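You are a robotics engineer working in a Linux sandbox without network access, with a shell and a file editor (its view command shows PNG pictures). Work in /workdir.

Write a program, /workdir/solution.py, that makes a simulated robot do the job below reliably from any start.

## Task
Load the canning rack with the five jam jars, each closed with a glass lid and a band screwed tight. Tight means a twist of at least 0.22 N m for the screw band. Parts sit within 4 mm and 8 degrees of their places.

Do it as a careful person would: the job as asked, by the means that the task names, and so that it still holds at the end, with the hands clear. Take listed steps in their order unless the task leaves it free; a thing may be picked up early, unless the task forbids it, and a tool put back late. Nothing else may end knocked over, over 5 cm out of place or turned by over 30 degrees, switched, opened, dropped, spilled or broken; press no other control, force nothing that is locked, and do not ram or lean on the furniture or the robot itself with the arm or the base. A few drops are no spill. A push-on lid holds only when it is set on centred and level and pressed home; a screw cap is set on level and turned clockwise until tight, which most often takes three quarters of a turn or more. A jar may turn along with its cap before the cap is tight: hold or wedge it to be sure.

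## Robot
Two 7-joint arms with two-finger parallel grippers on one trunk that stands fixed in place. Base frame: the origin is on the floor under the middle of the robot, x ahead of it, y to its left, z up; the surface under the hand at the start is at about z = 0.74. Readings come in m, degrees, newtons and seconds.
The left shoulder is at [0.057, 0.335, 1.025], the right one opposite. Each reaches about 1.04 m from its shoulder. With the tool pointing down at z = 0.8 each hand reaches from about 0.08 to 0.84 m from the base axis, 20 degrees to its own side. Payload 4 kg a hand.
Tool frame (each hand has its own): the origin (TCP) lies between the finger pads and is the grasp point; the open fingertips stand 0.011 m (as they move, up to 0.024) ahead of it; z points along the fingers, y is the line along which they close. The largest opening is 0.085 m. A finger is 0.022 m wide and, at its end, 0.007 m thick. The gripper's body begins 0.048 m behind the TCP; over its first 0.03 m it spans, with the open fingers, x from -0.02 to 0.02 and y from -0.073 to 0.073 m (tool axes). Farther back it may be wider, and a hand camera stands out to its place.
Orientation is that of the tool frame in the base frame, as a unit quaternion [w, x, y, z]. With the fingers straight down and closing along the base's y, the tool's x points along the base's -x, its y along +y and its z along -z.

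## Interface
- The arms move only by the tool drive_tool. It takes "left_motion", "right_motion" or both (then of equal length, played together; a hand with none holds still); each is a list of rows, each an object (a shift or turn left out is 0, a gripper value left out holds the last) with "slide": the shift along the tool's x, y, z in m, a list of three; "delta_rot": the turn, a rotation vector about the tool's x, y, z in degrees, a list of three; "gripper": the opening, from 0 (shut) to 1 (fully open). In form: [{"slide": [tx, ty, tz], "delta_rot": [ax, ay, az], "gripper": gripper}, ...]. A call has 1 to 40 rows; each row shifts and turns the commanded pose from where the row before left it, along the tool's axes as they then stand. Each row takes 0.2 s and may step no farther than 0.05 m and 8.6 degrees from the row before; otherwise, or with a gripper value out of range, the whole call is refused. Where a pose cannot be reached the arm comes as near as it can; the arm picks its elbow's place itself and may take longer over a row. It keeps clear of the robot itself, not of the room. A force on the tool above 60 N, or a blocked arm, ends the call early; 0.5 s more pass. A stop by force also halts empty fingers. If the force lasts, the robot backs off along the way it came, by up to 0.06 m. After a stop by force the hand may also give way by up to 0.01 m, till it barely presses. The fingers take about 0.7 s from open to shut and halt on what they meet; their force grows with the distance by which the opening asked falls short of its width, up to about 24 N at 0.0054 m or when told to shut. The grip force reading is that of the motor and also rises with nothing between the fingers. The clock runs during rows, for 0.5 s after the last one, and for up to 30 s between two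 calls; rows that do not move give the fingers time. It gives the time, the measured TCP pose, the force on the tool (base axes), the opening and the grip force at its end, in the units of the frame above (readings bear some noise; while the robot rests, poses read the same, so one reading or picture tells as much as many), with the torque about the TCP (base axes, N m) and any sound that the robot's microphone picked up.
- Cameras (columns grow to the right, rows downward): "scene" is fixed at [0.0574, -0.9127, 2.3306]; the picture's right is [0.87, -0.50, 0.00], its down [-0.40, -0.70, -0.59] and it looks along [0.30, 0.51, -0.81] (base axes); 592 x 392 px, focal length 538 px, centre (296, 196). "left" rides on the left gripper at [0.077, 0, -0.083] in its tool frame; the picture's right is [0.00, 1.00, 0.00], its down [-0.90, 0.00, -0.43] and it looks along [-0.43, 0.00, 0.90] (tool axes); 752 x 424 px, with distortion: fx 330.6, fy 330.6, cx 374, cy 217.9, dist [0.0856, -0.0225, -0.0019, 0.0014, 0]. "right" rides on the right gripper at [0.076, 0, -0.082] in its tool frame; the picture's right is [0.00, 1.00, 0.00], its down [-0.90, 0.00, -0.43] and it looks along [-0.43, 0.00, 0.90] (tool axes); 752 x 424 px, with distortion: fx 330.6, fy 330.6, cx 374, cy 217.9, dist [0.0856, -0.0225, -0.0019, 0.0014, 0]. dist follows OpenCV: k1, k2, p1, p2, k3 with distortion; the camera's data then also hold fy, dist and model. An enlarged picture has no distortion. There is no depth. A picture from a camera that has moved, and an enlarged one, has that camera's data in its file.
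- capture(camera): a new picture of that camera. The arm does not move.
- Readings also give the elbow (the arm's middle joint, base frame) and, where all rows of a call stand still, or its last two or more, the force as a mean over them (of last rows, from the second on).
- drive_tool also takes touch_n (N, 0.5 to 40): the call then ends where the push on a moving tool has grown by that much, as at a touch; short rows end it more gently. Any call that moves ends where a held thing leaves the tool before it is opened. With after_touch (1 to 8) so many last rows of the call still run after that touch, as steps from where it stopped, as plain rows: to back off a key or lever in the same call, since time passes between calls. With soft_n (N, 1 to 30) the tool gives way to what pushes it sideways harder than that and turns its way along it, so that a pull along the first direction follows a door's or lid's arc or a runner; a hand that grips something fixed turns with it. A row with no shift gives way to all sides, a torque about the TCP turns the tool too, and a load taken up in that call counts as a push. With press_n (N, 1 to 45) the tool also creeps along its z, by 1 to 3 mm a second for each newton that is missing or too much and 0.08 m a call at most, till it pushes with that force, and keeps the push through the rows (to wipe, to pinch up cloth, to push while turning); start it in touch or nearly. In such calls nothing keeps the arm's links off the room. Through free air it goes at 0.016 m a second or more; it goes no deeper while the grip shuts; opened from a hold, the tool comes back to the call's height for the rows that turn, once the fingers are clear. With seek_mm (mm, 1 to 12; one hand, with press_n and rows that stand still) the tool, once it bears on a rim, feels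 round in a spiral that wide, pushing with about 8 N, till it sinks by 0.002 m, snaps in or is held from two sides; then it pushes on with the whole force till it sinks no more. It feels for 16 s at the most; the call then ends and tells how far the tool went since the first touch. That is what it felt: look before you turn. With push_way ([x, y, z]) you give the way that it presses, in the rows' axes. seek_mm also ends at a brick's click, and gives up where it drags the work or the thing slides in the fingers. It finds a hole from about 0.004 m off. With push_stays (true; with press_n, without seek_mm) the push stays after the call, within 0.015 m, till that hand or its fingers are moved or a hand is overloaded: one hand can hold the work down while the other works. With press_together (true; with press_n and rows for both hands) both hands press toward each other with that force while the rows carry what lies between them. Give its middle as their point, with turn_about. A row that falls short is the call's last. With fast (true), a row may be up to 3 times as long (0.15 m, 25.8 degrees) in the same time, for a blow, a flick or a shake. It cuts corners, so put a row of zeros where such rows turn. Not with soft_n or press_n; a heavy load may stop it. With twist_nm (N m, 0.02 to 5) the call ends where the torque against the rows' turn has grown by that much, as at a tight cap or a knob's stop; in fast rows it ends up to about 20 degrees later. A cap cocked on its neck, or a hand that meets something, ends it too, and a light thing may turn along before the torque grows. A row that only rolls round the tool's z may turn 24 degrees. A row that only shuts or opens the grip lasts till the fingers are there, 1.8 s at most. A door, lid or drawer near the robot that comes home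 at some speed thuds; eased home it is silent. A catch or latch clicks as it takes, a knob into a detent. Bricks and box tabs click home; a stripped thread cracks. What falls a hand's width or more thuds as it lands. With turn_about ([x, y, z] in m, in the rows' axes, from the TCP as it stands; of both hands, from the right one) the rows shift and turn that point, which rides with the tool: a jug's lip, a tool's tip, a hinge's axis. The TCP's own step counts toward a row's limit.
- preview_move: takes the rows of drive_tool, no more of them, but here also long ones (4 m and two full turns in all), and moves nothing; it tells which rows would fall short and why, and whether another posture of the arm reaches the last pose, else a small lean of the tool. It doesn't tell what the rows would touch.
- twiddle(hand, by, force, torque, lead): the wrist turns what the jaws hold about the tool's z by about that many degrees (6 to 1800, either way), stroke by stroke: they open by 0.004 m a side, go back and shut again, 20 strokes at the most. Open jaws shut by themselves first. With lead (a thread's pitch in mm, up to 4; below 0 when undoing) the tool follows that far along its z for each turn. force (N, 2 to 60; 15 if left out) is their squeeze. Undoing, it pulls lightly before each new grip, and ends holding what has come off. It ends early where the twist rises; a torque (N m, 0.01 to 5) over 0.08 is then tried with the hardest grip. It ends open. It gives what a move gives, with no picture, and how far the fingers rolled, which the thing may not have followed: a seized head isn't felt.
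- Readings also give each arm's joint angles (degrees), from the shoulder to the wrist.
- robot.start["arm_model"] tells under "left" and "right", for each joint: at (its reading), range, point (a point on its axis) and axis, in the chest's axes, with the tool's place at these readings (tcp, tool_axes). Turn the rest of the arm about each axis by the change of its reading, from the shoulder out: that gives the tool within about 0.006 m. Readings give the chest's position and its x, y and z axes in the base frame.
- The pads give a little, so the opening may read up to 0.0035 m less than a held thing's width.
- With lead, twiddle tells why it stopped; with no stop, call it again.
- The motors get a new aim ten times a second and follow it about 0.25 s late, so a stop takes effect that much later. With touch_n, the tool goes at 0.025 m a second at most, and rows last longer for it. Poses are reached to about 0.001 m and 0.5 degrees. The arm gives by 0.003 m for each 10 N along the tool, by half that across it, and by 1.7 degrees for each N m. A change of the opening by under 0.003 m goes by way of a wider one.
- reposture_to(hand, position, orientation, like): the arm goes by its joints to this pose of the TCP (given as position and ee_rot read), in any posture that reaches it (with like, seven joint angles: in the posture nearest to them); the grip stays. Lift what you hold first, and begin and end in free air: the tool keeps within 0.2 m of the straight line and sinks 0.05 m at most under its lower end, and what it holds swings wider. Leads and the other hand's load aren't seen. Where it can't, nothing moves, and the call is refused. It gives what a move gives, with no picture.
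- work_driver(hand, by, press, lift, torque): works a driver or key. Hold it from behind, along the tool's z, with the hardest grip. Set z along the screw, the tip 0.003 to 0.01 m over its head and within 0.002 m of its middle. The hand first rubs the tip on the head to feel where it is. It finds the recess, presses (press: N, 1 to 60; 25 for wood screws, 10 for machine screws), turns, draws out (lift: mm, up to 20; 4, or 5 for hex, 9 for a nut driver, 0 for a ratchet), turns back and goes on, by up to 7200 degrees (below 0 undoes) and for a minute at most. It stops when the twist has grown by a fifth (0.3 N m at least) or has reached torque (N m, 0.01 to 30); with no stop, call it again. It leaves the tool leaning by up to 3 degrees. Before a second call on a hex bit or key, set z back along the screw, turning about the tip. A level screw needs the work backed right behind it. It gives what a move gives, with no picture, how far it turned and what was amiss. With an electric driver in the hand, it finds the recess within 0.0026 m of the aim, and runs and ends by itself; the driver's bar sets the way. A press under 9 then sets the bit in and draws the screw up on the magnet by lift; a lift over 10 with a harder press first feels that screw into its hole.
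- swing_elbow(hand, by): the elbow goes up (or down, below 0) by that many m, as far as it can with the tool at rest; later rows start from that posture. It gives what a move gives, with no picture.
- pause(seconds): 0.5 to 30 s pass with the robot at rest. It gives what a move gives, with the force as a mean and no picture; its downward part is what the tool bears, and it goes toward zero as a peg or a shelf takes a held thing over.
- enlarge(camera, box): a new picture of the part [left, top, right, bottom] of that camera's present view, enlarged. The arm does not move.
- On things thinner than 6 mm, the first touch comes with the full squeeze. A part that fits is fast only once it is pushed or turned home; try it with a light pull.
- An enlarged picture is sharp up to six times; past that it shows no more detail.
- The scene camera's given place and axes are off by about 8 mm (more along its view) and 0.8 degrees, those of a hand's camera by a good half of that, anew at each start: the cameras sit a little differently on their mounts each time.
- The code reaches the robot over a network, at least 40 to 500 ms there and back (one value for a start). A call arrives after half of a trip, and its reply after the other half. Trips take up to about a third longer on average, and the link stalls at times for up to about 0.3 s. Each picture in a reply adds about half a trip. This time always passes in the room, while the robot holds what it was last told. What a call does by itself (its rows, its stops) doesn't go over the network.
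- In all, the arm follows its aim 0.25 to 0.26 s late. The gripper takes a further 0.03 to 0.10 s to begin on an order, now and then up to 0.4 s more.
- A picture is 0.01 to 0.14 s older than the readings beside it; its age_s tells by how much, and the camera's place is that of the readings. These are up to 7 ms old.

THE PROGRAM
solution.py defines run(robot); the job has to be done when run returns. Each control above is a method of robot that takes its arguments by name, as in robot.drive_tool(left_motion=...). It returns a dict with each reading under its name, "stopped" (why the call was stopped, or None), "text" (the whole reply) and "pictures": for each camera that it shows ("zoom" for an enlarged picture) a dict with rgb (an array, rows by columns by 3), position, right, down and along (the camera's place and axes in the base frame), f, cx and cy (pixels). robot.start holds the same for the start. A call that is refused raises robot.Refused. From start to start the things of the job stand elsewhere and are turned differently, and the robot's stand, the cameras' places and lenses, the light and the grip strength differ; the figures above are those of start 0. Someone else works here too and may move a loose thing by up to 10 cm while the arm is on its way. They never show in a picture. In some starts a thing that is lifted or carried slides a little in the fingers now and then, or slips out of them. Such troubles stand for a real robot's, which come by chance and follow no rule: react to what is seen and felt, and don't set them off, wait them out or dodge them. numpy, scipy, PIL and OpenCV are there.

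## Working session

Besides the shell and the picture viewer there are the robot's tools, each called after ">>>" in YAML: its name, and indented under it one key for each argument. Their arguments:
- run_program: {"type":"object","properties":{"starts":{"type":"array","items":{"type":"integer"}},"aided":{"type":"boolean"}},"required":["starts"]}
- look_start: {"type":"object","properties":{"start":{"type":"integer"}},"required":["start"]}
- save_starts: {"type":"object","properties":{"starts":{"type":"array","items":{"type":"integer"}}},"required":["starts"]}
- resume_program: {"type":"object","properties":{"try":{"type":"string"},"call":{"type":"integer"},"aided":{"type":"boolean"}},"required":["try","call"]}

Start 0 reads:
t: 0.0
left_position: [0.4105, 0.2071, 1.0836]
left_ee_rot: [0.001, 0.0, 1.0, 0.0]
left_contact_force: [-0.1, -0.1, 0.3]
left_wrist_torque: [-0.02, -0.03, 0.0]
left_opening: 0.0851
left_finger_force: 0.0
left_joint angles: [-30.4, 18.8, -67.5, 89.1, 17.5, 83.8, 142.1]
left_elbow: [0.1653, 0.4023, 1.4285]
right_position: [0.521, -0.1543, 1.0298]
right_ee_rot: [0.0, 0.0, 1.0, 0.0]
right_contact_force: [0.1, -0.2, -0.5]
right_wrist_torque: [0.01, -0.01, -0.02]
right_opening: 0.0852
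right_finger_force: 0.0
right_joint angles: [-0.4, 30.5, -36.4, 74.5, 17.8, 80.6, 145.0]
right_elbow: [0.2695, -0.3384, 1.3907]
chest position: [0.0001, -0.0, 1.0249]
chest axes: [[1.0, 0.0004, 0.0], [-0.0004, 1.0, 0.0], [0.0, 0.0, 1.0]]
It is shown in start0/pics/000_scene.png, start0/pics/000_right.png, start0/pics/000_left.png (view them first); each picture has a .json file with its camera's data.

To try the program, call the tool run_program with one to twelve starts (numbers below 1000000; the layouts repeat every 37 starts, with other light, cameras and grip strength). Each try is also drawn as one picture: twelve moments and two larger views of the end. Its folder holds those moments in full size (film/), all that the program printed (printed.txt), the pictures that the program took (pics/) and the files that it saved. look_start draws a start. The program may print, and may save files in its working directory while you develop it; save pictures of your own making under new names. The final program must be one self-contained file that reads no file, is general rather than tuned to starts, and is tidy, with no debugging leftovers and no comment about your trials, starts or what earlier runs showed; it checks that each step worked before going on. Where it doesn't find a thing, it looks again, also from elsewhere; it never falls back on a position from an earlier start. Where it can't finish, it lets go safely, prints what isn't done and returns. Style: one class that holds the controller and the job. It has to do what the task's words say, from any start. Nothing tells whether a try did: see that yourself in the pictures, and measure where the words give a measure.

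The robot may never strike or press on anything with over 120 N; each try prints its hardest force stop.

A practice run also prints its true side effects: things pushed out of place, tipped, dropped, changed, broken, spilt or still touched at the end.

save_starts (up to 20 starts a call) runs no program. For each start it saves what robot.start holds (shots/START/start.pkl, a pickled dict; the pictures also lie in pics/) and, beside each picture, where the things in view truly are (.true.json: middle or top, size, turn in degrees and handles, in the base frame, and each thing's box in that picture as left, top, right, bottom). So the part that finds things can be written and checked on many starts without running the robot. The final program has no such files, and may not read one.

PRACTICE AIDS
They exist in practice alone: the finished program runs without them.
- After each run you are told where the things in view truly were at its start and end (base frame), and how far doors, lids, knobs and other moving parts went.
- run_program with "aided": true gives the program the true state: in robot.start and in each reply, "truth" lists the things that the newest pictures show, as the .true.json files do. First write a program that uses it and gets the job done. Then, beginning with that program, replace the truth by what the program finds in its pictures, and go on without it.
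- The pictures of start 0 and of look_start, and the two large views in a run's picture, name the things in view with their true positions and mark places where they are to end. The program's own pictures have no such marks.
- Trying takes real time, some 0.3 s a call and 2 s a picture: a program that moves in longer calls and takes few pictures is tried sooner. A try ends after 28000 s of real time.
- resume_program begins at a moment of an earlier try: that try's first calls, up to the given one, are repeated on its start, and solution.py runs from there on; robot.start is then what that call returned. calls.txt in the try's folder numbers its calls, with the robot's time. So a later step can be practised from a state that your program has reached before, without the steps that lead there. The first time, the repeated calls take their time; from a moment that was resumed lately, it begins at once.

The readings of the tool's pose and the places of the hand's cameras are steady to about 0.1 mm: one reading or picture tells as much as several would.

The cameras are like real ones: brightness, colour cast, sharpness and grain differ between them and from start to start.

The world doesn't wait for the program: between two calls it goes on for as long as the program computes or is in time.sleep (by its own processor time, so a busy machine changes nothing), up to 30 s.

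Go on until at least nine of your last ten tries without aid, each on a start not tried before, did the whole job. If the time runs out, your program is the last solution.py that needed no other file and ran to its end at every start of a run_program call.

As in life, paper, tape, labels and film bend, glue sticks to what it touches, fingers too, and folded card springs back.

```bash
cd /workdir; ls -laR . | head -50; cat start0/pics/*.json; nproc; free -g; python3 -c "import cv2,scipy,numpy;print(cv2.__version__,scipy.__version__,numpy.__version__)"; pip list 2>/dev/null
```

```text
.:
total 16
drwxr-xr-x  4 agent agent 4096 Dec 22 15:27 .
drwxr-xr-x 22 root  root  4096 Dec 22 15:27 ..
drwxr-xr-x  2 agent agent 4096 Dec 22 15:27 pics
drwxr-xr-x  3 agent agent 4096 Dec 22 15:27 start0

./pics:
total 8
drwxr-xr-x 2 agent agent 4096 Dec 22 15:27 .
drwxr-xr-x 4 agent agent 4096 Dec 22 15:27 ..

./start0:
total 12
drwxr-xr-x 3 agent agent 4096 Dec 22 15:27 .
drwxr-xr-x 4 agent agent 4096 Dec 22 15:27 ..
drwxr-xr-x 2 agent agent 4096 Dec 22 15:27 pics

./start0/pics:
total 1192
drwxr-xr-x 2 agent agent   4096 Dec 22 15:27 .
drwxr-xr-x 3 agent agent   4096 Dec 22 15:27 ..
-rw-r--r-- 1 agent agent    275 Jan  1  1970 000_left.json
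-rw-r--r-- 1 agent agent 414585 Jan  1  1970 000_left.png
-rw-r--r-- 1 agent agent    276 Jan  1  1970 000_right.json
-rw-r--r-- 1 agent agent 412830 Jan  1  1970 000_right.png
-rw-r--r-- 1 agent agent    198 Jan  1  1970 000_scene.json
-rw-r--r-- 1 agent agent 365823 Jan  1  1970 000_scene.png
{"position": [0.333, 0.2072, 1.1671], "right": [-0.0003, 1.0, -0.0004], "down": [0.9015, 0.0004, 0.4328], "along": [0.4328, -0.0003, -0.9015], "f": 330.6, "cx": 374.0, "cy": 217.9, "fy": 330.6, "dist": [0.0856, -0.0225, -0.0019, 0.0014, 0], "model": "radial", "age_s": 0.032}{"position": [0.4448, -0.1548, 1.1119], "right": [-0.0005, 1.0, -0.0013], "down": [0.9022, 0.001, 0.4314], "along": [0.4314, -0.0009, -0.9022], "f": 330.6, "cx": 374.0, "cy": 217.9, "fy": 330.6, "dist": [0.0856, -0.0225, -0.0019, 0.0014, 0], "model": "radial", "age_s": 0.018}{"position": [0.0574, -0.9127, 2.3306], "right": [0.8653, -0.5012, 0.0], "down": [-0.4049, -0.6989, -0.5895], "along": [0.2955, 0.5101, -0.8077], "f": 538.5, "cx": 296.0, "cy": 196.0, "age_s": 0.04}2
               total        used        free      shared  buff/cache   available
Mem:               3           0           3           0           0           3
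Swap:              0           0           0
4.12.0 1.16.1 2.3.5
```

View /workdir/start0/pics/000_scene.png

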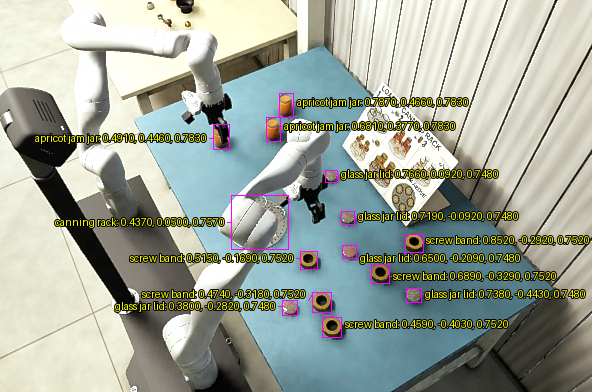

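View /workdir/start0/pics/000_right.png

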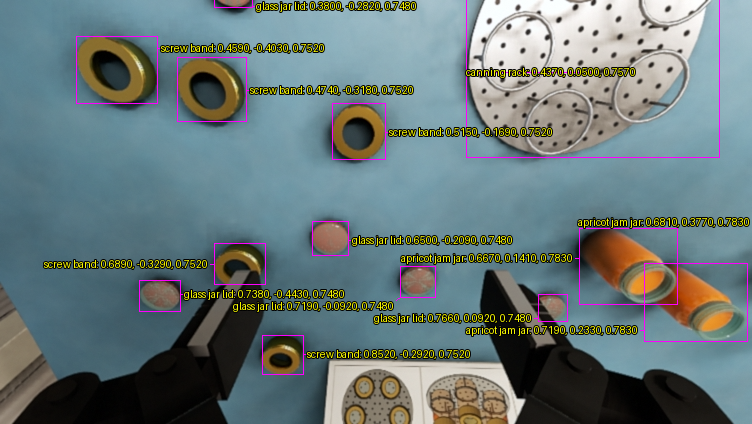

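View /workdir/start0/pics/000_left.png

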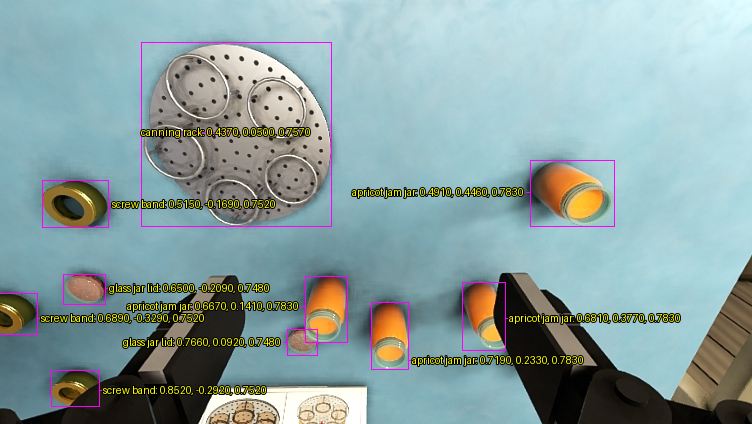

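>>> save_starts:
  starts: [0,1,2,3,4,5,6,7,8,9,10,11,12,13,14,15,16,17,18,19]

```text
shots/0: start.pkl, pics/000_scene.true.json, pics/000_right.true.json, pics/000_left.true.json
shots/1: start.pkl, pics/000_scene.true.json, pics/000_right.true.json, pics/000_left.true.json
shots/2: start.pkl, pics/000_scene.true.json, pics/000_right.true.json, pics/000_left.true.json
shots/3: start.pkl, pics/000_scene.true.json, pics/000_right.true.json, pics/000_left.true.json
shots/4: start.pkl, pics/000_scene.true.json, pics/000_right.true.json, pics/000_left.true.json
shots/5: start.pkl, pics/000_scene.true.json, pics/000_right.true.json, pics/000_left.true.json
shots/6: start.pkl, pics/000_scene.true.json, pics/000_right.true.json, pics/000_left.true.json
shots/7: start.pkl, pics/000_scene.true.json, pics/000_right.true.json, pics/000_left.true.json
shots/8: start.pkl, pics/000_scene.true.json, pics/000_right.true.json, pics/000_left.true.json
shots/9: start.pkl, pics/000_scene.true.json, pics/000_right.true.json, pics/000_left.true.json
shots/10: start.pkl, pics/000_scene.true.json, pics/000_right.true.json, pics/000_left.true.json
shots/11: start.pkl, pics/000_scene.true.json, pics/000_right.true.json, pics/000_left.true.json
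shots/12: start.pkl, pics/000_scene.true.json, pics/000_right.true.json, pics/000_left.true.json
shots/13: start.pkl, pics/000_scene.true.json, pics/000_right.true.json, pics/000_left.true.json
shots/14: start.pkl, pics/000_scene.true.json, pics/000_right.true.json, pics/000_left.true.json
shots/15: start.pkl, pics/000_scene.true.json, pics/000_right.true.json, pics/000_left.true.json
shots/16: start.pkl, pics/000_scene.true.json, pics/000_right.true.json, pics/000_left.true.json
shots/17: start.pkl, pics/000_scene.true.json, pics/000_right.true.json, pics/000_left.true.json
shots/18: start.pkl, pics/000_scene.true.json, pics/000_right.true.json, pics/000_left.true.json
shots/19: start.pkl, pics/000_scene.true.json, pics/000_right.true.json, pics/000_left.true.json
```

>>> save_starts:
  starts: [20,21,22,23,24,25,26,27,28,29,30,31,32,33,34,35,36,37,38,39]

```text
shots/20: start.pkl, pics/000_scene.true.json, pics/000_right.true.json, pics/000_left.true.json
shots/21: start.pkl, pics/000_scene.true.json, pics/000_right.true.json, pics/000_left.true.json
shots/22: start.pkl, pics/000_scene.true.json, pics/000_right.true.json, pics/000_left.true.json
shots/23: start.pkl, pics/000_scene.true.json, pics/000_right.true.json, pics/000_left.true.json
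shots/24: start.pkl, pics/000_scene.true.json, pics/000_right.true.json, pics/000_left.true.json
shots/25: start.pkl, pics/000_scene.true.json, pics/000_right.true.json, pics/000_left.true.json
shots/26: start.pkl, pics/000_scene.true.json, pics/000_right.true.json, pics/000_left.true.json
shots/27: start.pkl, pics/000_scene.true.json, pics/000_right.true.json, pics/000_left.true.json
shots/28: start.pkl, pics/000_scene.true.json, pics/000_right.true.json, pics/000_left.true.json
shots/29: start.pkl, pics/000_scene.true.json, pics/000_right.true.json, pics/000_left.true.json
shots/30: start.pkl, pics/000_scene.true.json, pics/000_right.true.json, pics/000_left.true.json
shots/31: start.pkl, pics/000_scene.true.json, pics/000_right.true.json, pics/000_left.true.json
shots/32: start.pkl, pics/000_scene.true.json, pics/000_right.true.json, pics/000_left.true.json
shots/33: start.pkl, pics/000_scene.true.json, pics/000_right.true.json, pics/000_left.true.json
shots/34: start.pkl, pics/000_scene.true.json, pics/000_right.true.json, pics/000_left.true.json
shots/35: start.pkl, pics/000_scene.true.json, pics/000_right.true.json, pics/000_left.true.json
shots/36: start.pkl, pics/000_scene.true.json, pics/000_right.true.json, pics/000_left.true.json
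shots/37: start.pkl, pics/000_scene.true.json, pics/000_right.true.json, pics/000_left.true.json
shots/38: start.pkl, pics/000_scene.true.json, pics/000_right.true.json, pics/000_left.true.json
shots/39: start.pkl, pics/000_scene.true.json, pics/000_right.true.json, pics/000_left.true.json
```

```bash
cd /workdir; ls shots/0 shots/0/pics; cat shots/0/pics/000_scene.true.json; python3 -c "
import pickle
d=pickle.load(open('shots/0/start.pkl','rb'))
for k,v in d.items():
    if k=='pictures':
        for c,p in v.items(): print(c,{a:(b if a!='rgb' else b.shape) for a,b in p.items()})
    else: print(k,repr(v))
"
```

```text
shots/0:
pics
start.pkl

shots/0/pics:
000_left.json
000_left.png
000_left.true.json
000_right.json
000_right.png
000_right.true.json
000_scene.json
000_scene.png
000_scene.true.json
{"time_s": 0.0, "things": [{"name": "canning rack", "centre": [0.437, 0.05, 0.757], "size": [0.214, 0.214, 0.034], "yaw": -104.0, "tilt": 0, "foot_top_z": [0.74, 0.774], "box": [231, 195, 288, 249]}, {"name": "apricot jam jar", "centre": [0.667, 0.141, 0.783], "size": [0.054, 0.054, 0.086], "yaw": 120.0, "tilt": 0, "foot_top_z": [0.74, 0.826]}, {"name": "glass jar lid", "centre": [0.38, -0.282, 0.748], "size": [0.046, 0.046, 0.016], "yaw": 46.0, "tilt": 0, "foot_top_z": [0.74, 0.756], "box": [282, 300, 297, 315]}, {"name": "apricot jam jar", "centre": [0.681, 0.377, 0.783], "size": [0.054, 0.054, 0.086], "yaw": 141.0, "tilt": 0, "foot_top_z": [0.74, 0.826], "box": [266, 117, 280, 141]}, {"name": "glass jar lid", "centre": [0.738, -0.443, 0.748], "size": [0.046, 0.046, 0.016], "yaw": -114.0, "tilt": 0, "foot_top_z": [0.74, 0.756], "box": [406, 288, 421, 302]}, {"name": "apricot jam jar", "centre": [0.719, 0.233, 0.783], "size": [0.054, 0.054, 0.086], "yaw": -25.0, "tilt":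 0, "foot_top_z": [0.74, 0.826]}, {"name": "glass jar lid", "centre": [0.719, -0.092, 0.748], "size": [0.046, 0.046, 0.016], "yaw": -15.0, "tilt": 0, "foot_top_z": [0.74, 0.756], "box": [341, 211, 354, 224]}, {"name": "apricot jam jar", "centre": [0.491, 0.446, 0.783], "size": [0.054, 0.054, 0.086], "yaw": -135.0, "tilt": 0, "foot_top_z": [0.74, 0.826], "box": [213, 124, 229, 149]}, {"name": "glass jar lid", "centre": [0.766, 0.092, 0.748], "size": [0.046, 0.046, 0.016], "yaw": 118.0, "tilt": 0, "foot_top_z": [0.74, 0.756], "box": [325, 170, 337, 182]}, {"name": "apricot jam jar", "centre": [0.787, 0.466, 0.783], "size": [0.054, 0.054, 0.086], "yaw": 48.0, "tilt": 0, "foot_top_z": [0.74, 0.826], "box": [279, 93, 293, 117]}, {"name": "glass jar lid", "centre": [0.65, -0.209, 0.748], "size": [0.046, 0.046, 0.016], "yaw": 145.0, "tilt": 0, "foot_top_z": [0.74, 0.756], "box": [342, 245, 356, 258]}, {"name": "screw band", "centre": [0.459, -0.403, 0.752], "size": [0.056, 0.056, 0.024], "yaw": 54.0, "tilt": 0, "foot_top_z": [0.74, 0.764], "box": [322, 317, 341, 337]}, {"name": "screw band", "centre": [0.515, -0.169, 0.752], "size": [0.056, 0.056, 0.024], "yaw": -64.0, "tilt": 0, "foot_top_z": [0.74, 0.764], "box": [300, 251, 317, 269]}, {"name": "screw band", "centre": [0.474, -0.318, 0.752], "size": [0.056, 0.056, 0.024], "yaw": 178.0, "tilt": 0, "foot_top_z": [0.74, 0.764], "box": [312, 292, 331, 312]}, {"name": "screw band", "centre": [0.852, -0.292, 0.752], "size": [0.056, 0.056, 0.024], "yaw": -150.0, "tilt": 0, "foot_top_z": [0.74, 0.764], "box": [405, 234, 423, 252]}, {"name": "screw band", "centre": [0.689, -0.329, 0.752], "size": [0.056, 0.056, 0.024], "yaw": 146.0, "tilt": 0, "foot_top_z": [0.74, 0.764], "box": [371, 264, 389, 283]}]}stopped None
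text 't: 0.0\nleft_position: [0.4105, 0.2071, 1.0836]\nleft_ee_rot: [0.001, 0.0, 1.0, 0.0]\nleft_contact_force: [-0.1, -0.1, 0.3]\nleft_wrist_torque: [-0.02, -0.03, 0.0]\nleft_opening: 0.0851\nleft_finger_force: 0.0\nleft_joint angles: [-30.4, 18.8, -67.5, 89.1, 17.5, 83.8, 142.1]\nleft_elbow: [0.1653, 0.4023, 1.4285]\nright_position: [0.521, -0.1543, 1.0298]\nright_ee_rot: [0.0, 0.0, 1.0, 0.0]\nright_contact_force: [0.1, -0.2, -0.5]\nright_wrist_torque: [0.01, -0.01, -0.02]\nright_opening: 0.0852\nright_finger_force: 0.0\nright_joint angles: [-0.4, 30.5, -36.4, 74.5, 17.8, 80.6, 145.0]\nright_elbow: [0.2695, -0.3384, 1.3907]\nchest position: [0.0001, -0.0, 1.0249]\nchest axes: [[1.0, 0.0004, 0.0], [-0.0004, 1.0, 0.0], [0.0, 0.0, 1.0]]'
t 0.0
left_position [0.4105, 0.2071, 1.0836]
left_ee_rot [0.001, 0.0, 1.0, 0.0]
left_contact_force [-0.1, -0.1, 0.3]
left_wrist_torque [-0.02, -0.03, 0.0]
left_opening 0.0851
left_finger_force 0.0
left_joint angles [-30.4, 18.8, -67.5, 89.1, 17.5, 83.8, 142.1]
left_elbow [0.1653, 0.4023, 1.4285]
right_position [0.521, -0.1543, 1.0298]
right_ee_rot [0.0, 0.0, 1.0, 0.0]
right_contact_force [0.1, -0.2, -0.5]
right_wrist_torque [0.01, -0.01, -0.02]
right_opening 0.0852
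right_finger_force 0.0
right_joint angles [-0.4, 30.5, -36.4, 74.5, 17.8, 80.6, 145.0]
right_elbow [0.2695, -0.3384, 1.3907]
chest position [0.0001, -0.0, 1.0249]
chest axes [[1.0, 0.0004, 0.0], [-0.0004, 1.0, 0.0], [0.0, 0.0, 1.0]]
scene {'position': array([ 0.0574, -0.9127,  2.3306]), 'right': array([ 0.8653, -0.5012,  0.    ]), 'down': array([-0.4049, -0.6989, -0.5895]), 'along': array([ 0.2955,  0.5101, -0.8077]), 'f': 538.5, 'cx': 296.0, 'cy': 196.0, 'age_s': 0.04, 'rgb': (392, 592, 3)}
right {'position': array([ 0.4448, -0.1548,  1.1119]), 'right': array([-5.0e-04,  1.0e+00, -1.3e-03]), 'down': array([0.9022, 0.001 , 0.4314]), 'along': array([ 4.314e-01, -9.000e-04, -9.022e-01]), 'f': 330.6, 'cx': 374.0, 'cy': 217.9, 'fy': 330.6, 'dist': array([ 0.0856, -0.0225, -0.0019,  0.0014,  0.    ]), 'model': 'radial', 'age_s': 0.018, 'rgb': (424, 752, 3)}
left {'position': array([0.333 , 0.2072, 1.1671]), 'right': array([-3.e-04,  1.e+00, -4.e-04]), 'down': array([9.015e-01, 4.000e-04, 4.328e-01]), 'along': array([ 4.328e-01, -3.000e-04, -9.015e-01]), 'f': 330.6, 'cx': 374.0, 'cy': 217.9, 'fy': 330.6, 'dist': array([ 0.0856, -0.0225, -0.0019,  0.0014,  0.    ]), 'model': 'radial', 'age_s': 0.032, 'rgb': (424, 752, 3)}
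arm_model {'left': {'at': [-30.44, 18.77, -67.52, 89.07, 17.5, 83.77, 142.1], 'range': [[-175.0, 175.0], [-126.0, 126.0], [-175.0, 175.0], [2.0, 145.0], [-175.0, 175.0], [-117.0, 117.0], [-175.0, 175.0]], 'point': [[0.06, 0.33, -0.1284], [0.0573, 0.3346, 0.0], [0.1124, 0.3744, 0.1992], [0.1672, 0.4038, 0.4003], [0.3272, 0.2716, 0.3797], [0.4102, 0.2068, 0.3683], [0.4104, 0.2068, 0.2008]], 'axis': [[0.0, 0.0, -1.0], [-0.5066, 0.8622, 0.0], [0.2775, 0.163, 0.9468], [0.5605, 0.7729, -0.2974], [0.7846, -0.6105, -0.1078], [0.6142, 0.7891, 0.0016], [0.0015, 0.0008, -1.0]], 'slides': [False, False, False, False, False, False, False], 'tcp': [0.4106, 0.2069, 0.0588], 'tool_axes': [[-1.0, -0.0001, -0.0015], [-0.0001, 1.0, 0.0008], [0.0015, 0.0008, -1.0]]}, 'right': {'at': [-0.41, 30.53, -36.41, 74.51, 17.79, 80.56, 144.99], 'range': [[-175.0, 175.0], [-126.0, 126.0], [-175.0, 175.0], [2.0, 145.0], [-175.0, 175.0], [-117.0, 117.0], [-175.0, 175.0]], 'point': [[0.06, -0.33, -0.1284], [0.06, -0.3354, 0.0], [0.1668, -0.3425, 0.1812], [0.2704, -0.3381, 0.3644], [0.4356, -0.215, 0.3321], [0.521, -0.1548, 0.3147], [0.5209, -0.1547, 0.1473]], 'axis': [[0.0, 0.0, 1.0], [0.0071, 1.0, 0.0], [-0.508, 0.0036, -0.8614], [-0.5055, 0.8085, 0.3015], [-0.8078, -0.5662, 0.164], [-0.574, 0.8189, 0.0], [0.0, -0.0001, 1.0]], 'slides': [False, False, False, False, False, False, False], 'tcp': [0.5209, -0.1547, 0.0052], 'tool_axes': [[-1.0, -0.0003, 0.0], [-0.0003, 1.0, 0.0001], [0.0, 0.0001, -1.0]]}}
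```

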